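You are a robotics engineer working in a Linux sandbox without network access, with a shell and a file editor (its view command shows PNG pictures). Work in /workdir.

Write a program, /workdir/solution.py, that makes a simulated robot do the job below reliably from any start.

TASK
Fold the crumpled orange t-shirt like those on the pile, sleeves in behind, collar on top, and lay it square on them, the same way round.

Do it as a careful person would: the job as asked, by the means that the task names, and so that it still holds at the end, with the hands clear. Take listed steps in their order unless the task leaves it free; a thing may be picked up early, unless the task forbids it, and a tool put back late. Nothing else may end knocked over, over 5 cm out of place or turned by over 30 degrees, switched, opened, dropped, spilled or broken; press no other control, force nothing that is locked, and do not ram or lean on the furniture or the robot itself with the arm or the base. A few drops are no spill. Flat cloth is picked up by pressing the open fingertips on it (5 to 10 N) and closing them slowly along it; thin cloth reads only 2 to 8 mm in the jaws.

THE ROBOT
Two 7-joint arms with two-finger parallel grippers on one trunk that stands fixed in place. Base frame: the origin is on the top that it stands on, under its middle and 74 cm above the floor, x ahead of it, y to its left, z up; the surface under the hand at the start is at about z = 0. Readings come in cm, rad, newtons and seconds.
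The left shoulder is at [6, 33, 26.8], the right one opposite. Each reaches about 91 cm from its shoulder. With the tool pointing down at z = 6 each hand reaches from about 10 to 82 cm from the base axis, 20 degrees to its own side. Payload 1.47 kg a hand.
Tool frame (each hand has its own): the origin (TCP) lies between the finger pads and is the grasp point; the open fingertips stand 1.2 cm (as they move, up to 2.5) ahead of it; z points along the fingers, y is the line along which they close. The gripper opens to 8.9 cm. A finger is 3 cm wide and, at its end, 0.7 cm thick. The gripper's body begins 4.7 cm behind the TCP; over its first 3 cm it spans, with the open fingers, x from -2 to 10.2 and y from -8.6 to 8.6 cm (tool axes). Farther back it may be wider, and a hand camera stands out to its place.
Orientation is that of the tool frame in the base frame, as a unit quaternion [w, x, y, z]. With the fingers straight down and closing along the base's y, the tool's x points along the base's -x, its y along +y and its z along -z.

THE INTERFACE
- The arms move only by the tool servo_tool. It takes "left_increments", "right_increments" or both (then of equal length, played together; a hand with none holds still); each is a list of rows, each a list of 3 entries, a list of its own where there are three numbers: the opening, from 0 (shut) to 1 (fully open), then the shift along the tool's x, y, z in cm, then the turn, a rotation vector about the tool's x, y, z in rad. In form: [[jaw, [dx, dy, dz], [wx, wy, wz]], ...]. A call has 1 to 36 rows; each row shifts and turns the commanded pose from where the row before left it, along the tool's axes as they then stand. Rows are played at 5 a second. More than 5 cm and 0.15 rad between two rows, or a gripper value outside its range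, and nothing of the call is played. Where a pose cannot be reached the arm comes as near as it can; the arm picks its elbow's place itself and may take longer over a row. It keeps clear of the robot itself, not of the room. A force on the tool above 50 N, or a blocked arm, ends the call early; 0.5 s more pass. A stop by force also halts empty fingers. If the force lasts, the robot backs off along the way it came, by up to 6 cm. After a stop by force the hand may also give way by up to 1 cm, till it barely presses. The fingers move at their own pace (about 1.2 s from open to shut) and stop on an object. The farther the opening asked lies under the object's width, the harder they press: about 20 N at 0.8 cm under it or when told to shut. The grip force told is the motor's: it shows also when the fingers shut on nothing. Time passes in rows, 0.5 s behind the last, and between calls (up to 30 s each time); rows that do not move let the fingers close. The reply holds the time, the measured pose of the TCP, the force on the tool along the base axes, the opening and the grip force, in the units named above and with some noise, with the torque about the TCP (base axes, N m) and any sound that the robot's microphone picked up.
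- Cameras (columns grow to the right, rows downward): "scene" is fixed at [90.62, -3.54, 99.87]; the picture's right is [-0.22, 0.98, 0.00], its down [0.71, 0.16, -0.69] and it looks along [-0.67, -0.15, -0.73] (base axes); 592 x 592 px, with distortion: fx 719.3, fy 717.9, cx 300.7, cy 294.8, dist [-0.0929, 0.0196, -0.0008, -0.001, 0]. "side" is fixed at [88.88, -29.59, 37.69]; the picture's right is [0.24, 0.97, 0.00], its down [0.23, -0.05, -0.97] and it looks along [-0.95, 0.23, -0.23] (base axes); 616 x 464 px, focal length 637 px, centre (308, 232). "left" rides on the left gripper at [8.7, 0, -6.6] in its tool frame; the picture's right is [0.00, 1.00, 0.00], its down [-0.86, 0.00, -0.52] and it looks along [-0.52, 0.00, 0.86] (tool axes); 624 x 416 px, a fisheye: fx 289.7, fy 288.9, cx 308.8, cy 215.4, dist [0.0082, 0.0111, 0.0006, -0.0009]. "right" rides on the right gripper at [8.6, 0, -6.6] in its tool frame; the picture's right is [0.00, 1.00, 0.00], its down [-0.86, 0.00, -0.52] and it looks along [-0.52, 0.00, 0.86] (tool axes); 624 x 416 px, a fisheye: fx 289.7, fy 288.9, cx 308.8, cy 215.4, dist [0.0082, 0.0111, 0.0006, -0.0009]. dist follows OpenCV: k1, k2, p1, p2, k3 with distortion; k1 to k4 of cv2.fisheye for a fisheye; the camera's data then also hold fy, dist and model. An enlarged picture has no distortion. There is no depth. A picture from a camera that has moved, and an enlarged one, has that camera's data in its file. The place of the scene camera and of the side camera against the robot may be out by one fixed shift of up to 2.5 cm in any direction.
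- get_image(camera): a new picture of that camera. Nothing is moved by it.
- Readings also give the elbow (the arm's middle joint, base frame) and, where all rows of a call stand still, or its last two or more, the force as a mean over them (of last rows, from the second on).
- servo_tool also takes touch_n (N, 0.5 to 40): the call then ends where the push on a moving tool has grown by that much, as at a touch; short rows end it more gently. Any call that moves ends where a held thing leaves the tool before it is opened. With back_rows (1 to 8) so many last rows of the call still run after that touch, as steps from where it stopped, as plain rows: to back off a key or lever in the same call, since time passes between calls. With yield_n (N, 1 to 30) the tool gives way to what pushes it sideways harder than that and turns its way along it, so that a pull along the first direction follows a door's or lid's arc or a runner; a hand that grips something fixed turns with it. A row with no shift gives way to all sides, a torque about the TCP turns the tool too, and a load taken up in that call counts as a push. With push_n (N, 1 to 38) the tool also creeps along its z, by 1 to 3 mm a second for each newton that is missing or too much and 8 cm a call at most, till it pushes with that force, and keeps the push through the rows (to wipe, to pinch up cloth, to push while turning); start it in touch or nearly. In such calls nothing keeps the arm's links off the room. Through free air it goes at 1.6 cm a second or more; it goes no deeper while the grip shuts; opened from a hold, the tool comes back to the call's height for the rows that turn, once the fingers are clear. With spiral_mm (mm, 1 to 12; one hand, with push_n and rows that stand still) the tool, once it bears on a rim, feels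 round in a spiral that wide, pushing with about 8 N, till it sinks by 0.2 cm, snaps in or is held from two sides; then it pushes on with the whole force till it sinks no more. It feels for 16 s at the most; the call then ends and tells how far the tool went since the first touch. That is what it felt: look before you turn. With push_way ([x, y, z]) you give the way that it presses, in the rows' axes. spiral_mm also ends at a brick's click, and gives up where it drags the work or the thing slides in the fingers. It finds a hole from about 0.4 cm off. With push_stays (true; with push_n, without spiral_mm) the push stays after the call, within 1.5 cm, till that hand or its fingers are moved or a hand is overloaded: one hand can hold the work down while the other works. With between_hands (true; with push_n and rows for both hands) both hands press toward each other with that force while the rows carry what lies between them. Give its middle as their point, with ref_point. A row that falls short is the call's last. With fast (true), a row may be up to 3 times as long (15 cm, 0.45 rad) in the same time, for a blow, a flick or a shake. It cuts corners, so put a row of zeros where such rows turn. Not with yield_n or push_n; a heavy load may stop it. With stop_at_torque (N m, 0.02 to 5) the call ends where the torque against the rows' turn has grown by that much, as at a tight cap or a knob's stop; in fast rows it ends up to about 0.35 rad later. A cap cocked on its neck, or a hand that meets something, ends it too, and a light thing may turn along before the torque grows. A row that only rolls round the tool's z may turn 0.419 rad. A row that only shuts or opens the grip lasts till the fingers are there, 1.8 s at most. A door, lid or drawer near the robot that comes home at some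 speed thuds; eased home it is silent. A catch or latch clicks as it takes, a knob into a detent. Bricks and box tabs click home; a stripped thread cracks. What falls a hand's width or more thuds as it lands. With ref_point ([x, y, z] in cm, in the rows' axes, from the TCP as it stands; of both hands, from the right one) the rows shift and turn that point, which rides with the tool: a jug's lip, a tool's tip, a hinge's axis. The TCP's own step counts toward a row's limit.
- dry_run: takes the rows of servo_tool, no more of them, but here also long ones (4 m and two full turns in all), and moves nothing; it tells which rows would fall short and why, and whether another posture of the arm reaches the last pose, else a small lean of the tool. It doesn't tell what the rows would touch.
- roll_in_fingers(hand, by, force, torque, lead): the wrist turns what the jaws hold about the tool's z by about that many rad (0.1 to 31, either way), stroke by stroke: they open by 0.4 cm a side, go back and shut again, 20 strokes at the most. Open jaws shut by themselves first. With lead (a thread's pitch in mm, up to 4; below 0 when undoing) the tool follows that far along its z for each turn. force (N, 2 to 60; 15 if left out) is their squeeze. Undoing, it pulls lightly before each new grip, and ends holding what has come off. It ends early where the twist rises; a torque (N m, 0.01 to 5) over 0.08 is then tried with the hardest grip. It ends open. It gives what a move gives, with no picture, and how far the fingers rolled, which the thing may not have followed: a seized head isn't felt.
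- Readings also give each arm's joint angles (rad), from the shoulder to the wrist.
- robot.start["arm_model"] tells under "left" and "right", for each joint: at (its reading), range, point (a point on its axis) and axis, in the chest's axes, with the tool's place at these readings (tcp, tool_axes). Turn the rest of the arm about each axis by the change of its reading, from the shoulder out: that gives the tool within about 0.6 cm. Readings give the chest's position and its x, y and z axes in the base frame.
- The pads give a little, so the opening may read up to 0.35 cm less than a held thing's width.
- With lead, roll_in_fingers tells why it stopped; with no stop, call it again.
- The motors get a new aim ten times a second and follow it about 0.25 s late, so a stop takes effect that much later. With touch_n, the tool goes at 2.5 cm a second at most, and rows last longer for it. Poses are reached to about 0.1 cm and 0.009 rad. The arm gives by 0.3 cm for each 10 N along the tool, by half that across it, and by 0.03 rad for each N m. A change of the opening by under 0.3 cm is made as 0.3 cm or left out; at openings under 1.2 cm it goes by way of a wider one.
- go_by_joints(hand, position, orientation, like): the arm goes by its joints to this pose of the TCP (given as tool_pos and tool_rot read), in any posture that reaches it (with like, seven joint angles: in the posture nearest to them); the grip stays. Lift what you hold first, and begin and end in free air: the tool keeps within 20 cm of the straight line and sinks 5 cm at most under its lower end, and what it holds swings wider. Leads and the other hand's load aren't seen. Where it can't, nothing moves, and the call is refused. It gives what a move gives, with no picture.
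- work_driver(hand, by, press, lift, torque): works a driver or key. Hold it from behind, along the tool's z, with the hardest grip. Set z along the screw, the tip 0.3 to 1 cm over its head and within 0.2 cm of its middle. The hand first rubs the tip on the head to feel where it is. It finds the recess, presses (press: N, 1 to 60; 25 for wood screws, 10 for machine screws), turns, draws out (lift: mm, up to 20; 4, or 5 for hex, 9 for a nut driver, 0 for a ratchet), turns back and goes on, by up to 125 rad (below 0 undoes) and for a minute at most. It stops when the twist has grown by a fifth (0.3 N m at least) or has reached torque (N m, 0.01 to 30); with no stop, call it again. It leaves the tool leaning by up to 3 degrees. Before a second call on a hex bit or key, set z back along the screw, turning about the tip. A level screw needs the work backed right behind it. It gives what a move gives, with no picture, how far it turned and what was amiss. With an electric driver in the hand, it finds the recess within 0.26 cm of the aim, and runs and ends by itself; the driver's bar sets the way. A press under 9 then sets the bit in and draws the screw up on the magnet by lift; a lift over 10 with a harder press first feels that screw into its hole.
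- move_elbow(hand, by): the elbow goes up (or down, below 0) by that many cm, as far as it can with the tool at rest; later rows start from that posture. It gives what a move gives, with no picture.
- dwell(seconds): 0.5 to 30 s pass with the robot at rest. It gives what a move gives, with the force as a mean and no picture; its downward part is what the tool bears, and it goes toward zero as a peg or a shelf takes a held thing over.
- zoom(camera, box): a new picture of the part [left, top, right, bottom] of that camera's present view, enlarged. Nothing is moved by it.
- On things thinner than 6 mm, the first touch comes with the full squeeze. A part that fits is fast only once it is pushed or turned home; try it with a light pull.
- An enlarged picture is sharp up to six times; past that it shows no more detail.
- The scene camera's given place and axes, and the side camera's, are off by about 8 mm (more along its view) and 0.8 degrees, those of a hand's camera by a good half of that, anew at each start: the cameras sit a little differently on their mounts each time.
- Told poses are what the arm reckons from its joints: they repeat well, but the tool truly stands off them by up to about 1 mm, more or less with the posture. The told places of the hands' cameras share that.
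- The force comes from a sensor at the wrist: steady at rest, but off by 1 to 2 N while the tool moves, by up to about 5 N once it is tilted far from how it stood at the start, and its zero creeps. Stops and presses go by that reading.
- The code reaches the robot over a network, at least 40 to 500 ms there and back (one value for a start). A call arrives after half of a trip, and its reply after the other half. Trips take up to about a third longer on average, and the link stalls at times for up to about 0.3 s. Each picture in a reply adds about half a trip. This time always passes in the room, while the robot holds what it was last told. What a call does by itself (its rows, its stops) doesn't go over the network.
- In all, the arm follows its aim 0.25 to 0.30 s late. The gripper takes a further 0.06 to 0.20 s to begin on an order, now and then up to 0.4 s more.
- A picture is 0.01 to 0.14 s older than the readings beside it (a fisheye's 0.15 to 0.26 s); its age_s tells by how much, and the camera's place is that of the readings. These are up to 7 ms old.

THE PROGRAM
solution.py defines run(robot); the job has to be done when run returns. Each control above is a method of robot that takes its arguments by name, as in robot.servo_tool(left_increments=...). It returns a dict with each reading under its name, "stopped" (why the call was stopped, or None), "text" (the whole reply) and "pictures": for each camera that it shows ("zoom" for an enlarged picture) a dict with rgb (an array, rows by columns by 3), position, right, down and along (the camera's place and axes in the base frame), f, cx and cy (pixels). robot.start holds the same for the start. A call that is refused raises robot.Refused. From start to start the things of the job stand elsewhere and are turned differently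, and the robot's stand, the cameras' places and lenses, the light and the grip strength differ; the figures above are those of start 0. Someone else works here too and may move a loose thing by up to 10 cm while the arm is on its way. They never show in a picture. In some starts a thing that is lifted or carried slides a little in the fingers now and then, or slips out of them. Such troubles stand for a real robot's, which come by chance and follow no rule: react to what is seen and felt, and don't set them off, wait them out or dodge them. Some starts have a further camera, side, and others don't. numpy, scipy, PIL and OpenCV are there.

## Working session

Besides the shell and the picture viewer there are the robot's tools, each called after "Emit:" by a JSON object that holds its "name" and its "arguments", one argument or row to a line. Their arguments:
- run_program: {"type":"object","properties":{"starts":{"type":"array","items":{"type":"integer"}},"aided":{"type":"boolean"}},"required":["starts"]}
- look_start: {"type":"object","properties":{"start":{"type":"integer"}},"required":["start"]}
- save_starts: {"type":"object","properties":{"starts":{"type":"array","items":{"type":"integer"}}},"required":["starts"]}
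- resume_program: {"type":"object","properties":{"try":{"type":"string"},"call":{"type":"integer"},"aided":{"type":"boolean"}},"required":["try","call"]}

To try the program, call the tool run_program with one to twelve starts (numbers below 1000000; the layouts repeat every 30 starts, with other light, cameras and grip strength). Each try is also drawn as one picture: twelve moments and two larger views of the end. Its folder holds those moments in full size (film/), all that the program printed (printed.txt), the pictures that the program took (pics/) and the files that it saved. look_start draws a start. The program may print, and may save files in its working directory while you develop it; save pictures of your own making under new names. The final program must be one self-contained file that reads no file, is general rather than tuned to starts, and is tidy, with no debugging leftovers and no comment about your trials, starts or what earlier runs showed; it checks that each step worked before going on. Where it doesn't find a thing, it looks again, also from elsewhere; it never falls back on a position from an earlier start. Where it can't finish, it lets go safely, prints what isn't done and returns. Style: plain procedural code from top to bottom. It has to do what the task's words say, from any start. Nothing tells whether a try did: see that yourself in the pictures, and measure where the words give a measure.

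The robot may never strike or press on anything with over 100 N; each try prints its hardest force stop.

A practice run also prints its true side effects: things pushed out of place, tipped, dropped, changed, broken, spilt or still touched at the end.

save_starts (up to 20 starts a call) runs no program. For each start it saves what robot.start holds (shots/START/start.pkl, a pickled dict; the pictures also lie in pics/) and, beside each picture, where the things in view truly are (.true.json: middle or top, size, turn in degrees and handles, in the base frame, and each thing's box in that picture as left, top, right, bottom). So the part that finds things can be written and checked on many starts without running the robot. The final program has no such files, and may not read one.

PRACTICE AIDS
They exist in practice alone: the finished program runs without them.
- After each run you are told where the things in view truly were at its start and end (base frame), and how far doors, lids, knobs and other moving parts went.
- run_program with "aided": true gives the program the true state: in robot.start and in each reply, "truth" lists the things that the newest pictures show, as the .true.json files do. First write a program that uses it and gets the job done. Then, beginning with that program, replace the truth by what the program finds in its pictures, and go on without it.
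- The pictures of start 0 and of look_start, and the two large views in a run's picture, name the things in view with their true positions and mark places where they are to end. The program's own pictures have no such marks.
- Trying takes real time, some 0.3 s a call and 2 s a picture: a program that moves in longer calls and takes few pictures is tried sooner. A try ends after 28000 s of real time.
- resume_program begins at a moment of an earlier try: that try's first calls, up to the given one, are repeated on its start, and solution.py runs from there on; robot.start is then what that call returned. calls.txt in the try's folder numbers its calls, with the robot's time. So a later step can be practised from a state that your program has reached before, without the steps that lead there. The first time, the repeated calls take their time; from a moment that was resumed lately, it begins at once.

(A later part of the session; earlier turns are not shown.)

View /workdir/dev/a.png

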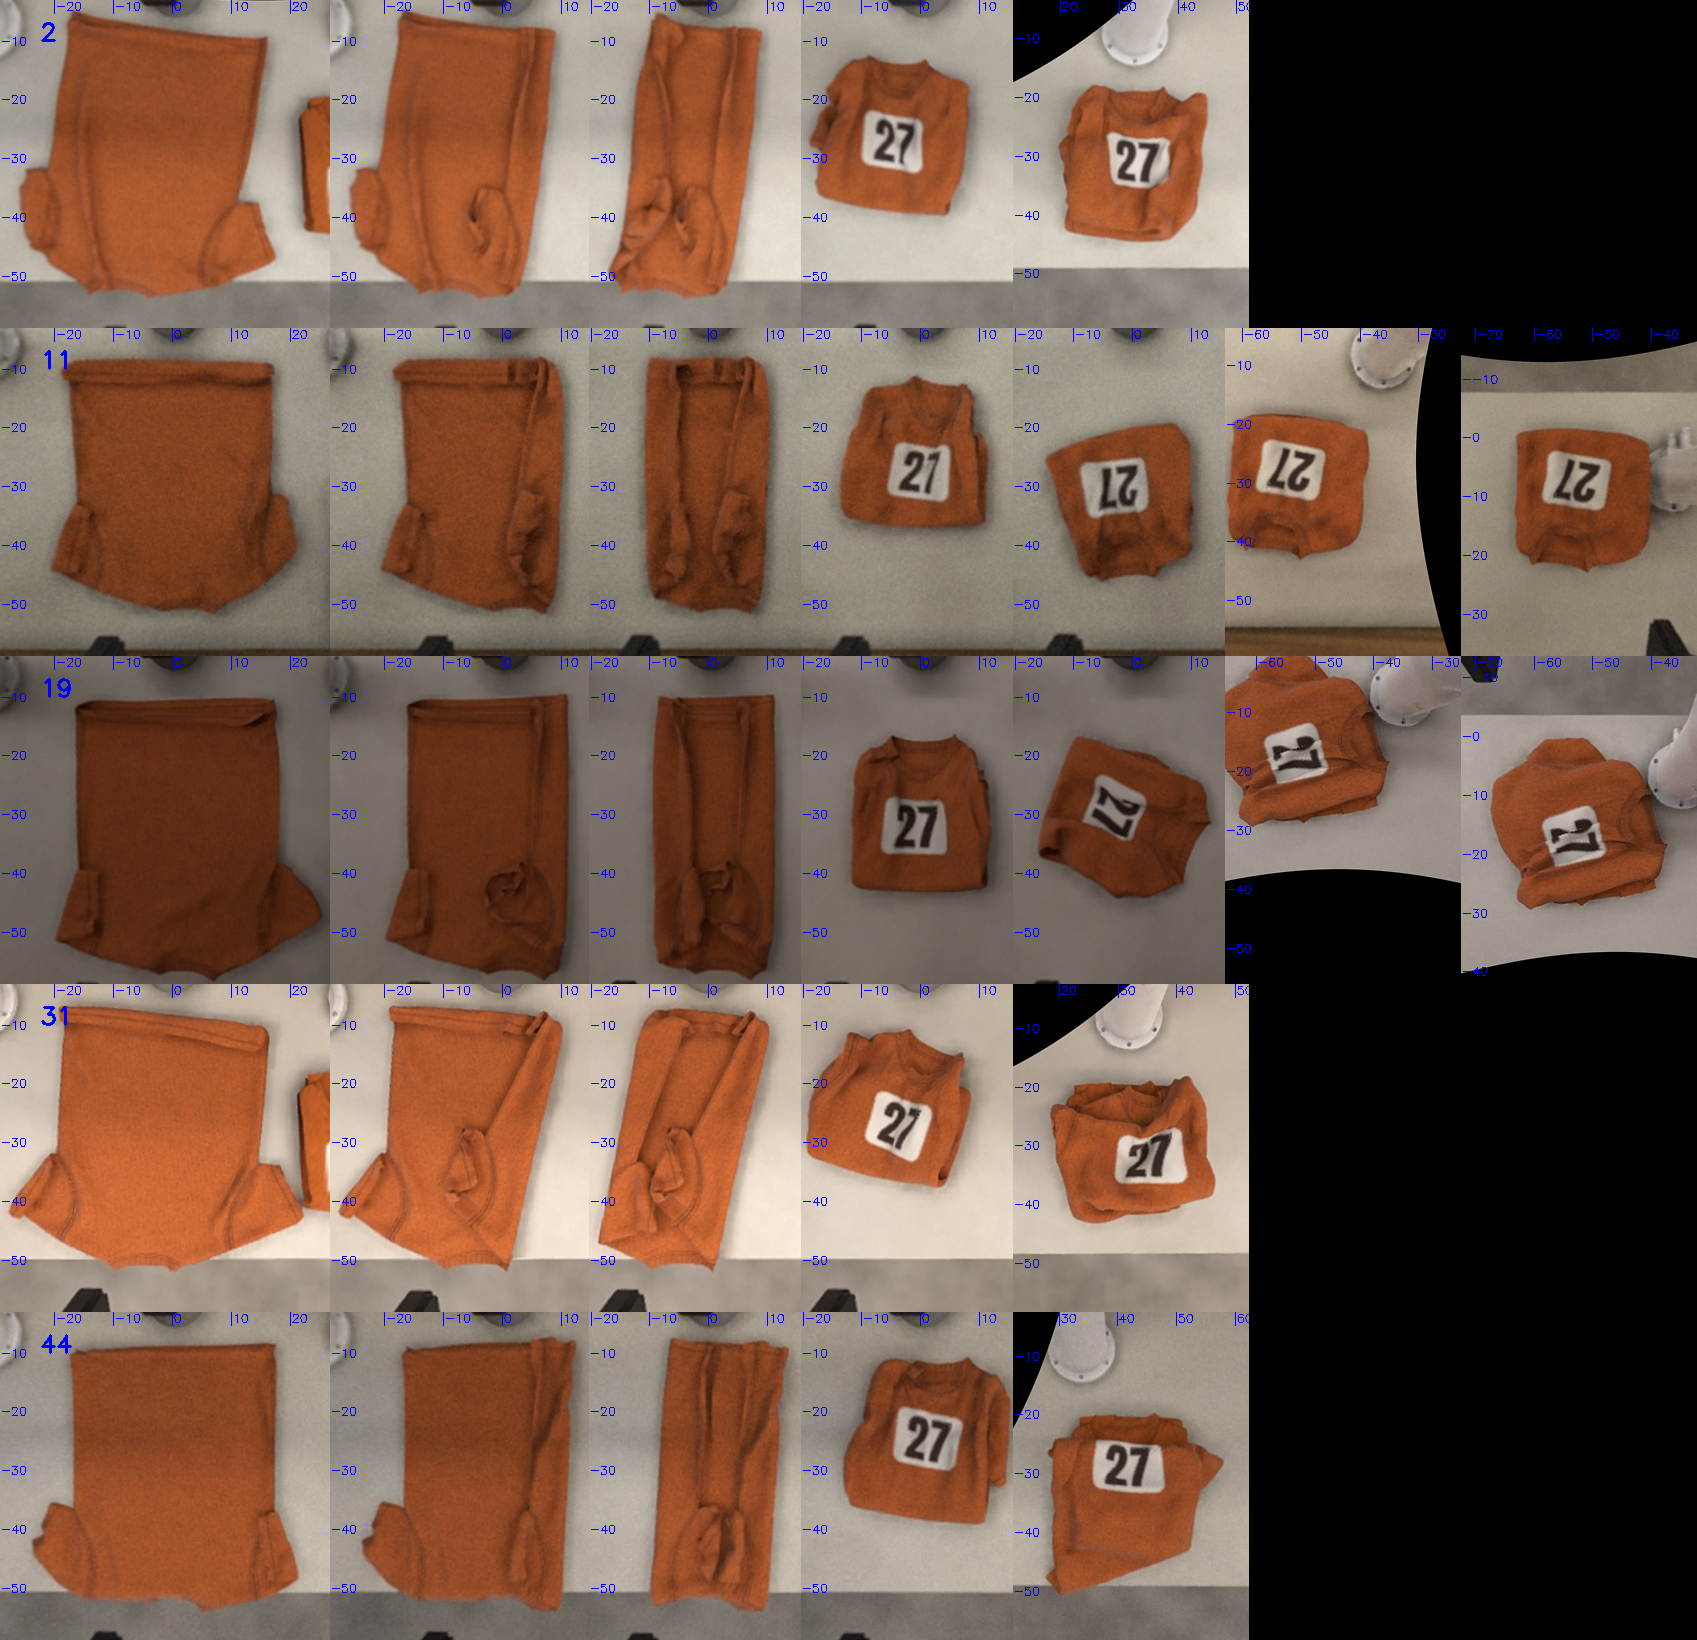

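```bash
cd /workdir; cat dev/p1_motion.py dev/p0_dev.py
```

```text
import numpy as np
import cv2
from scipy import ndimage
from scipy.spatial import cKDTree
from scipy.spatial.transform import Rotation as Rot

# A pose is [x, y, z, yaw, lean x, lean y, jaw] in cm and degrees; x, y and z are those of the shut
# fingertips. With no lean the fingers point straight down; the lean is the way that the wrist tips
# over. Yaw is not wrapped.
HANDS = ("left", "right")
SIDE = {"left": 1, "right": -1}
FINGERTIPS = np.array([0, 0, 2.45])  # in the tool frame, with the jaws half shut or more
FULL_OPENING = 8.9
FINGERS_DOWN = np.diag([-1.0, 1.0, -1.0])
# Balls that cover an arm which stands straight up: link, place from the shoulder, radius.
ARM_BALLS = np.array([
    (0, 0, 0, -24, 6), (0, 0, 0, -18, 4.8), (0, 0, 0, -12, 4.8), (1, 0, -1, -5, 5), (1, 0, -2, 0, 5),
    (2, 0, 8, 0, 5), (2, 0, 8, 8, 5), (2, 0, 2, 13, 5), (3, 0, 0, 19, 5), (3, 3, -4, 25, 5),
    (3, 5.2, -5, 29.3, 5), (4, 5.2, 5, 29.3, 5), (4, 2, 7, 35, 5), (4, -2.5, 7, 40, 4.5),
    (4, -2.5, 0, 42, 4.8), (5, -2.5, -1, 49, 4.6), (5, -2.5, -5, 56, 4), (5, -2.5, -6.5, 63.6, 4.2),
    (6, -2.5, 1, 63.6, 4.6), (6, -10.1, 0, 62, 4.6), (6, -10.1, 0, 68, 4.4)])
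# Balls that cover a gripper, in the tool frame: place, shift along y when fully open, radius.
HAND_BALLS = np.array([
    (0, 0, -14, 0, 4.5), (0, 2.5, -9, 0, 4), (0, -2.5, -9, 0, 4), (-4.5, 0, -9, 0, 2.6), (5, 0, -10, 0, 2),
    (8.7, 0, -7.5, 0, 2.4), (0, 3, -4, 3.8, 1.8), (0, -3, -4, -3.8, 1.8), (0, 0.5, 0, 4.4, 1.5),
    (0, -0.5, 0, -4.4, 1.5)])
RADII = np.r_[ARM_BALLS[:, 4], HAND_BALLS[:, 4]]
MAST = np.array([(0, 0, 1, 4.8), (1, 0, 9, 4), (-5, 0, 9, 3.5)] + [(-0.1 * z, 0, z, 2.5) for z in range(14, 95, 4)])
ROOM = 3.0  # cm that a route should leave to all obstacles

W = {}  # what is known at present: the robot, its last readings, the room


def learn_arms(start):
    """Works out each arm's joint axes in the posture where all joints read zero."""
    W["arm"] = {}
    for hand in HANDS:
        model = start["arm_model"][hand]
        axes = np.array(model["axis"], float)
        arm = {"axes": axes / np.linalg.norm(axes, axis=1, keepdims=True), "range": np.array(model["range"]),
               "points": np.array(model["point"]) + start["chest position"]}
        turns, shifts = link_frames(arm, -np.array(model["at"])[None])
        turns, shifts = turns[0], shifts[0]
        arm["points"] = np.einsum("kij,kj->ki", turns[:7], arm["points"]) + shifts[:7]
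        arm["axes"] = np.einsum("kij,kj->ki", turns[:7], arm["axes"])
        arm["tcp"] = turns[7] @ (np.array(model["tcp"]) + start["chest position"]) + shifts[7]
        arm["tool"] = turns[7] @ np.array(model["tool_axes"]).T
        arm["tips"] = arm["tcp"] + arm["tool"] @ FINGERTIPS
        W["arm"][hand] = arm


def link_frames(arm, q):
    """The turn and shift of every link for each row of joint angles."""
    turns, shifts = [np.tile(np.eye(3), (len(q), 1, 1))], [np.zeros((len(q), 3))]
    for k in range(7):
        cross = np.cross(np.eye(3), arm["axes"][k])
        angle = q[:, k, None, None]
        turn = np.eye(3) + np.sin(angle) * cross + (1 - np.cos(angle)) * (cross @ cross)
        shifts.append(shifts[-1] + np.einsum("nij,nj->ni", turns[-1], arm["points"][k] - turn @ arm["points"][k]))
        turns.append(turns[-1] @ turn)
    return np.stack(turns, 1), np.stack(shifts, 1)


def orientation(poses):
    poses = np.atleast_2d(poses)
    lean = np.radians(np.c_[-poses[:, 5], poses[:, 4], np.zeros(len(poses))])
    return Rot.from_rotvec(lean) * Rot.from_euler("z", poses[:, 3], degrees=True) * Rot.from_matrix(FINGERS_DOWN)


def tool_turn(hand):
    return Rot.from_quat(np.roll(W["now"][hand + "_tool_rot"], -1))


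def joints(hand):
    return np.array(W["now"][hand + "_joint angles"], float)


def foot(hand):
    return W["arm"][hand]["points"][0, :2]


def pose_of(hand):
    """The measured pose, with the yaw counted on as far as the last joint is wound."""
    turn = tool_turn(hand)
    place = W["now"][hand + "_tool_pos"] + turn.apply(FINGERTIPS)
    up = turn.apply([0, 0, -1])
    lean = up[:2] / max(np.hypot(*up[:2]), 1e-9) * np.degrees(np.arccos(np.clip(up[2], -1, 1)))
    across = Rot.from_rotvec(np.radians([lean[1], -lean[0], 0])).apply(turn.apply([0, 1, 0]))
    yaw = np.degrees(np.arctan2(-across[0], across[1]))
    reach = place[:2] + 27 * up[:2] - foot(hand)
    wound = np.degrees(np.arctan2(reach[1], reach[0]) + SIDE[hand] * joints(hand)[6]) + 180
    return np.r_[place, yaw + 360 * round((wound - yaw) / 360), lean, W["jaw"][hand]]


def follow(hand, q, paths):
    """Joint angles along each path as the servo picks them, and how far it misses each pose."""
    arm, q = W["arm"][hand], np.tile(q, (len(paths), 1))
    aims = orientation(paths.reshape(-1, 7)).as_matrix().reshape(*paths.shape[:2], 3, 3)
    turns, shifts = link_frames(arm, q)
    tips = turns[:, 7] @ arm["tips"] + shifts[:, 7]
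    angles, misses = [], []
    for k in range(paths.shape[1]):
        for share in (1 / 3, 1 / 2, 1, 1):
            axes = np.einsum("nkij,kj->nki", turns[:, :7], arm["axes"])
            points = np.einsum("nkij,kj->nki", turns[:, :7], arm["points"]) + shifts[:, :7]
            twist = Rot.from_matrix(aims[:, k] @ (turns[:, 7] @ arm["tool"]).transpose(0, 2, 1)).as_rotvec()
            error = share * np.c_[(paths[:, k, :3] - tips) / 100, twist]
            jacobian = np.concatenate([np.cross(axes, tips[:, None] - points) / 100, axes], 2)
            gram = jacobian.transpose(0, 2, 1) @ jacobian + 1e-4 * np.eye(6)
            q = q + np.clip(jacobian @ np.linalg.solve(gram, error[..., None]), -0.5, 0.5)[..., 0]
            turns, shifts = link_frames(arm, q)
            tips = turns[:, 7] @ arm["tips"] + shifts[:, 7]
        angles.append(q)
        misses.append(np.linalg.norm(paths[:, k, :3] - tips, axis=1))
    return np.stack(angles, 1), np.stack(misses, 1)


def balls(hand, q, jaw):
    """The centres of the balls that cover arm and gripper, for each row of joint angles."""
    arm = W["arm"][hand]
    turns, shifts = link_frames(arm, q)
    link = np.r_[ARM_BALLS[:, 0], np.full(len(HAND_BALLS), 7)].astype(int)
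    local = HAND_BALLS[:, :3] + jaw[:, None, None] * np.outer(HAND_BALLS[:, 3], [0, 1, 0])
    rest = np.concatenate([np.tile(ARM_BALLS[:, 1:4] + arm["points"][0], (len(q), 1, 1)),
                           local @ arm["tool"].T + arm["tcp"]], 1)
    return np.einsum("nkij,nkj->nki", turns[:, link], rest) + shifts[:, link]


def gaps(a, a_radii, b, b_radii):
    """The least gap between two sets of balls."""
    squares = (a * a).sum(-1)[..., :, None] + (b * b).sum(-1)[..., None, :] - 2 * a @ np.swapaxes(b, -1, -2)
    return (np.sqrt(np.maximum(squares, 0)) - a_radii[:, None] - b_radii).min((-1, -2))


def room_for(hand, paths):
    """The balls at each pose of each path, and the room in cm that is left there to each limit and obstacle."""
    q, miss = follow(hand, joints(hand), paths)
    c = balls(hand, q.reshape(-1, 7), paths[..., 6].ravel()).reshape(*q.shape[:2], -1, 3)
    low, high = W["arm"][hand]["range"].T
    return c, np.stack([
        5 - 5 * miss,
        75 - np.linalg.norm(c[..., 19, :] - W["arm"][hand]["points"][0], axis=-1),
        np.minimum(25 * np.minimum(q - low, high - q).min(-1), 0.3 + 8 * q[..., 5]),
        np.minimum(gaps(c[..., 16:, :], RADII[16:], c[..., :8, :], RADII[:8]) - 1.3,
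                   gaps(c[..., 21:, :], RADII[21:], c[..., 8:15, :], RADII[8:15])),
        gaps(c[..., 5:, :], RADII[5:], MAST[:, :3], MAST[:, 3]),
        np.minimum(c[..., 0] - RADII - W["walls"][0], W["walls"][1] - c[..., 0] - RADII + 1).min(-1),
        2 * (c[..., 5:-2, 2] - RADII[5:-2]).min(-1),
        gaps(c[..., 5:-2, :], RADII[5:-2], W["things"][:, :3], W["things"][:, 3]) + 2], -1)


def spread(hand, routes, counts):
    """Fills in the poses between the corners of each route, from where the hand stands."""
    corners = np.concatenate([np.tile(pose_of(hand), (len(routes), 1, 1)), routes], 1)
    return np.concatenate([a[:, None] + (b - a)[:, None] * (np.arange(1, n + 1) / n)[:, None]
                           for a, b, n in zip(corners.transpose(1, 0, 2), routes.transpose(1, 0, 2), counts)], 1)


def leg_rows(routes, step, turn):
    """How many rows each leg of the routes takes at so many cm and degrees a row."""
    counts = 1
    for hand, options in routes.items():
        legs = np.diff(np.concatenate([np.tile(pose_of(hand), (len(options), 1, 1)), options], 1), axis=1)
        need = np.maximum(np.linalg.norm(legs[..., :3], axis=-1) / step, np.linalg.norm(legs[..., 3:6], axis=-1) / turn)
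        counts = np.maximum(counts, np.ceil(need.max(0)).astype(int))
    return counts


def leeway(*spans):
    """Ways in which a route may be bent: one for each entry, of each corner, that has a span."""
    spans = np.array(spans, float)
    return np.array([np.where(np.arange(spans.size) == k, spans.ravel(), 0).reshape(spans.shape)
                     for k in np.flatnonzero(spans)]).reshape(-1, *spans.shape)


def lack(rooms):
    return np.maximum(ROOM - rooms, 0).reshape(len(rooms), -1)


def bend(routes, ways, counts):
    """Bends both hands' routes, as little as it takes, till they leave room. Gives routes, room and their cost."""
    split = len(ways["left"])
    amounts, best = np.zeros(split + len(ways["right"])), None
    for attempt in range(9):
        bent, c, rooms = {}, {}, {}
        for hand, own in zip(HANDS, (amounts[:split], amounts[split:])):
            nudges = own + 0.05 * np.eye(len(own) + 1, len(own), -1)
            bent[hand] = routes[hand] + np.tensordot(nudges, ways[hand], 1)
            c[hand], rooms[hand] = room_for(hand, spread(hand, bent[hand], counts))
        lefts = np.r_[0:split + 1, np.zeros(len(amounts) - split, int)]
        rights = np.r_[np.zeros(split + 1, int), 1:len(amounts) - split + 1]
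        apart = gaps(c["left"][lefts], RADII, c["right"][rights], RADII)[..., None] - 0.5
        both = np.concatenate([rooms["left"][lefts], rooms["right"][rights], apart], -1)
        room = both[0].min()
        cost = 2 * max(ROOM - room, 0) + 0.1 * amounts @ amounts
        if best is None or cost < best[2]:
            best = {hand: bent[hand][0] for hand in HANDS}, room, cost
            W["explain"] = "it%d bend %.1f " % (attempt, amounts @ amounts) + " ".join("%s%s %.1f@%d" % ("LR="[k // 8], "reach stretch joints self mast walls table things".split()[k % 8] if k < 16 else "", both[0, :, k].min(), np.searchsorted(np.cumsum(counts), both[0, :, k].argmin() + 1)) for k in range(17) if both[0, :, k].min() < 2.2)  #DEV
        if room > ROOM - 0.7 or not len(amounts) or room < -25 + 4 * min(attempt, 5):
            break
        lacks = lack(both)
        slopes = (lacks[1:] - lacks[0]) / 0.05
        step = np.linalg.solve(slopes @ slopes.T + 0.6 * np.eye(len(amounts)), slopes @ lacks[0] + 0.2 * amounts)
        amounts = amounts - step / max(1, np.abs(step).max() / 0.8)
    return best


def choose(options):
    """Picks and bends a route for each hand, out of its list of (route, ways to bend it, cost)."""
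    routes = {hand: np.array([option[0] for option in options[hand]], float) for hand in HANDS}
    counts = leg_rows(routes, 7, 30)
    c, costs = {}, {}
    for hand in HANDS:
        c[hand], rooms = room_for(hand, spread(hand, routes[hand], counts))
        costs[hand] = lack(rooms).max(1) + [option[2] for option in options[hand]]
    crowding = np.array([lack(gaps(each, RADII, c["right"], RADII)).max(1) for each in c["left"]])
    totals, best = np.add.outer(costs["left"], costs["right"]) + 0.7 * crowding, None
    for k in np.argsort(totals, axis=None)[:3]:
        picks = {hand: options[hand][i] for hand, i in zip(HANDS, np.unravel_index(k, totals.shape))}
        picked = {hand: np.array(picks[hand][0], float) for hand in HANDS}
        bent, room, cost = bend(picked, {hand: picks[hand][1] for hand in HANDS},
                                leg_rows({hand: picked[hand][None] for hand in HANDS}, 7, 30))
        cost += sum(picks[hand][2] for hand in HANDS)
        if best is None or cost < best["cost"]:
            best = {"routes": bent, "room": room, "cost": cost}
            best["explain"] = W["explain"]  #DEV
        if best["room"] > ROOM - 1.2:
            break
    return best


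def move(routes, step=4.6, turn=8.0, rows=1, **options):
    """Plays the hands' routes together, at least `rows` rows to a leg. False if the robot stopped short.

    Where cloth slips out of a hand, that is noted and the routes are played to their end."""
    routes = {hand: np.array(route, float).reshape(1, -1, 7) for hand, route in routes.items()}
    counts = np.maximum(leg_rows(routes, step, turn), rows)
    paths = {hand: spread(hand, route, counts)[0] for hand, route in routes.items()}
    longest = 3 if options.get("fast") else 1
    done = 0
    while done < counts.sum():
        parts, increments = {hand: path[done:done + 36] for hand, path in paths.items()}, {}
        for hand, part in parts.items():
            turns = Rot.concatenate([tool_turn(hand), orientation(part)])
            places = np.vstack([pose_of(hand)[:3], part[:, :3]]) - turns.apply(FINGERTIPS)
            shifts = turns[:-1].inv().apply(np.diff(places, axis=0))
            twists = (turns[:-1].inv() * turns[1:]).as_rotvec()
            shifts[0] *= min(1, 4.95 * longest / max(np.linalg.norm(shifts[0]), 1e-9))
            twists[0] *= min(1, 0.149 * longest / max(np.linalg.norm(twists[0]), 1e-9))
            increments[hand + "_increments"] = [[float(np.clip(jaw, 0, 1)), s.tolist(), t.tolist()]
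                                                for jaw, s, t in zip(part[:, 6], shifts, twists)]
        W["now"] = W["robot"].servo_tool(**increments, **options)
        why = W["now"]["stopped"]
        off = sum(np.linalg.norm(part[:, :3] - pose_of(hand)[:3], axis=1) for hand, part in parts.items())
        last = int(np.argmin(off)) if why else len(off) - 1
        W["jaw"].update({hand: float(part[last, 6]) for hand, part in parts.items()})
        note_reply(paths)  #DEV
        if why and "left the tool" in why:
            W["slipped"] = True
        elif why or (off[last] > 2.5 and "push_n" not in options):
            return False
        done += last + 1
    return True


def changed(pose, **parts):
    """A copy of the pose with some of xy, z, yaw, lean and jaw replaced."""
    pose = np.array(pose, float)
    for name, where in (("xy", slice(0, 2)), ("z", 2), ("yaw", 3), ("lean", slice(4, 6)), ("jaw", 6)):
        if name in parts:
            pose[where] = parts[name]
    return pose


def heading(degrees):
    return np.array([np.cos(np.radians(degrees)), np.sin(np.radians(degrees))])


def bearing(vector):
    return np.degrees(np.arctan2(vector[1], vector[0]))


def unit(vector):
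    return np.asarray(vector, float) / max(np.linalg.norm(vector), 1e-9)


def normal(vector):
    return np.array([-vector[1], vector[0]])
import time as _time
_T0 = _time.time()
P = {"margin": 0.5, "closing": 3, "release": 0.45, "sleeve": 4.2, "hem": 3.4, "half": 4.2, "packet": 3.0, "lean": 25, "bend": 0.3, "drop": 2.0,
     "slack": 3.0, "wipe": 2.5, "flat": 0.8, "lax": 1.4, "over": 1.0, "lay lean": 0, "steps": 17, "hem x": 11.0, "corner": 2.8, "taper": 1.2,
     "collar first": 1, "collar half": 25.2, "half margin": 0.6, "half drop": 3.5, "half wipe": 2.5, "packet margin": 0.5, "packet wipe": 3,
     "half cost": [8, 4, 0], "packet cost": [2, 0.5, 0], "inset": 2.0, "push lean": 12, "slide": 11, "lift": 20, "taut": 0.3, "pile y": 42,
     "floor": 0.1, "half back": [6, 7.5, 9], "half taut": 0.2, "half lean": 25, "shares": [0.2, 0.5, 0.6, 0.85, 1, 1], "half hang": 20, "open steps": 9, "pull": 2.5, "far lean": 27, "turn r": 8, "turn n": 6, "turn up": 0.15, "hem spare": 3.9, "free": 15.8, "scoop": 4.6, "scoop margin": -0.6, "hang lean": 30}
VARIANTS = {}
def log(*a):
    with open("log.txt", "a") as f:
        print("[%5.1f %4.0f]" % (W["now"]["time"], _time.time() - _T0), *a, file=f)
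def note_reply(paths=None):
    n = W["now"]
    log("   ", *["%s %s g%.2f F%s q%s" % (h[0], np.round(pose_of(h)[:6], 1).tolist(), n[h + "_finger_gap"], n[h + "_ft_force"], np.round(joints(h), 2).tolist()) for h in (paths or HANDS)])
    for l in n["text"].split("\n"):
        if "reach" in l or "stopp" in l or "sound" in l or "heard" in l:
            log("    !!", l[:150])
def truth():
    for t in W.get("truth") or []:
        if t["name"] == "orange t-shirt":
            return {k: t.get(k) for k in ("own_corners", "neck", "top_z", "lies_open", "centre")}
def truth_now():
    if not W["robot"].start.get("truth") or not P.get("peek", 1):
        return ""
    take_picture("scene")
    return truth()
def keep(name, image):
    W["kept"] = W.get("kept", 0) + 1
    cv2.imwrite("v%02d_%s.png" % (W["kept"], name), image[:, :, ::-1] if image.ndim == 3 else image)
def show(view, near=None):
    im = np.ascontiguousarray((np.clip(view, 0, 1.3) * 190).astype(np.uint8))
    if near is None:
        return im
    r, c = ((near - MAP_FROM) / CELL).astype(int) + 100
    return cv2.resize(np.pad(im, ((100, 100), (100, 100), (0, 0)))[r - 80:r + 80, c - 80:c + 80], (250, 250), interpolation=cv2.INTER_CUBIC)
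def dev_look(views, cloth):
    import pickle
    im = show((views[0][0] + views[1][0]) / 2)[100:350, 165:455].copy()
    box = box_of(cloth["mask"]) if cloth else {}
    if cloth:
        cv2.putText(im, "a%d p%d %.1fx%.1f f%.2f" % (cloth["area"], cloth["print"], box["width"], box["length"], box["fill"]), (3, 244), 0, 0.45, (0, 0, 200), 1)
    keep(W["stage"].replace(" ", "_"), im)
    log("LOOK", W["kept"], W["stage"].replace(" ", "_"), "area %d print %d call %d" % (cloth["area"] if cloth else 0, cloth["print"] if cloth else 0, W["robot"].calls), {k: np.round(v, 2).tolist() for k, v in box.items()}, truth())
    pickle.dump(dict({k: v for k, v in W.items() if k not in ("robot", "now", "truth")}, call=W["robot"].calls), open("state%02d.pkl" % W["kept"], "wb"), protocol=2)
def dev_end():
    if P.get("end look", 1):
        views = [top_view(take_picture(hand), 0.5) for hand in HANDS]
        dev_look(views, find_cloth(views))
class Counting:
    def __init__(s, robot, calls=0):
        s.robot, s.calls, s.start, s.Refused = robot, calls, robot.start, robot.Refused
    def __getattr__(s, name):
        def call(**k):
            r = getattr(s.robot, name)(**k)
            s.calls += 1
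            return r
        return call
STATE = None
def dev_setup(robot):
    import pickle, base64
    if STATE:
        W.update(pickle.loads(base64.b64decode(STATE)))
        W.update(robot=Counting(robot, W.get("call", 0)), now=robot.start, kept=0)
        P.update(RESUME)
        if "by time" in P:
            P.update(P["by time"][min(P["by time"], key=lambda t: abs(t - robot.start["time"]))])
            log("P", {k: v for k, v in P.items() if k != "by time"})
        return True
    p = np.array(robot.start["left_tool_pos"] + robot.start["right_tool_pos"])
    W["sid"] = int(np.argmin(np.linalg.norm(np.array(IDS) - p, axis=1)))
    P.update(VARIANTS.get(W["sid"], {}))
IDS = [[38.83, 5.23, 32.39, 40.5, -36.6, 28.96], [46.22, 2.26, 30.47, 34.26, -31.12, 35.69], [38.93, 4.39, 30.16, 45.87, -43.17, 28.98], [46.25, -1.87, 35.98, 42.48, -34.94, 30.66], [38.79, -5.26, 29.04, 41.56, -47.56, 34.35], [38.46, -7.33, 33.71, 40.67, -44.2, 28.57], [39.06, -2.67, 35.45, 37.1, -43.67, 30.26], [49.11, 1.58, 31.29, 42.64, -45.25, 32.78], [53.83, -2.22, 26.16, 42.32, -48.48, 32.9], [38.71, -5.88, 31.0, 37.78, -51.77, 35.28], [48.85, 3.41, 26.74, 44.14, -46.5, 28.18], [31.95, -2.87, 36.68, 40.65, -49.55, 29.57], [38.54, -6.91, 34.78, 41.8, -48.52, 27.9], [41.72, 20.03, 31.31, 36.69, -13.68, 36.27], [36.5, 14.16, 36.08, 42.66, -17.89, 27.89], [35.49, 16.52, 33.05, 36.28, -14.76, 32.55], [46.66, 20.85, 26.18, 42.69, -17.97, 27.01], [46.27, -1.86, 35.39, 34.18, -45.37, 34.69], [46.24, -2.01, 32.89, 40.37, -51.8, 31.95], [38.88, -4.73, 29.6, 41.49, -48.83, 29.57], [46.3, -1.92, 28.72, 31.49, -46.46, 28.82], [39.01, 3.44, 31.14, 36.56, -28.33, 35.58], [45.57, -8.14, 25.97, 33.25, -51.33, 36.75], [38.94, 4.31, 32.47, 45.03, -36.76, 27.5], [42.98, 17.11, 29.65, 44.12, -13.74, 27.5], [31.79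, -3.89, 36.65, 38.27, -51.37, 35.12], [40.07, 23.19, 33.9, 41.42, -20.65, 31.22], [46.26, 2.81, 35.17, 38.05, -37.48, 30.49], [46.17, 3.2, 26.36, 33.98, -31.4, 35.17], [42.58, 18.07, 30.44, 37.66, -10.65, 36.11]]
```

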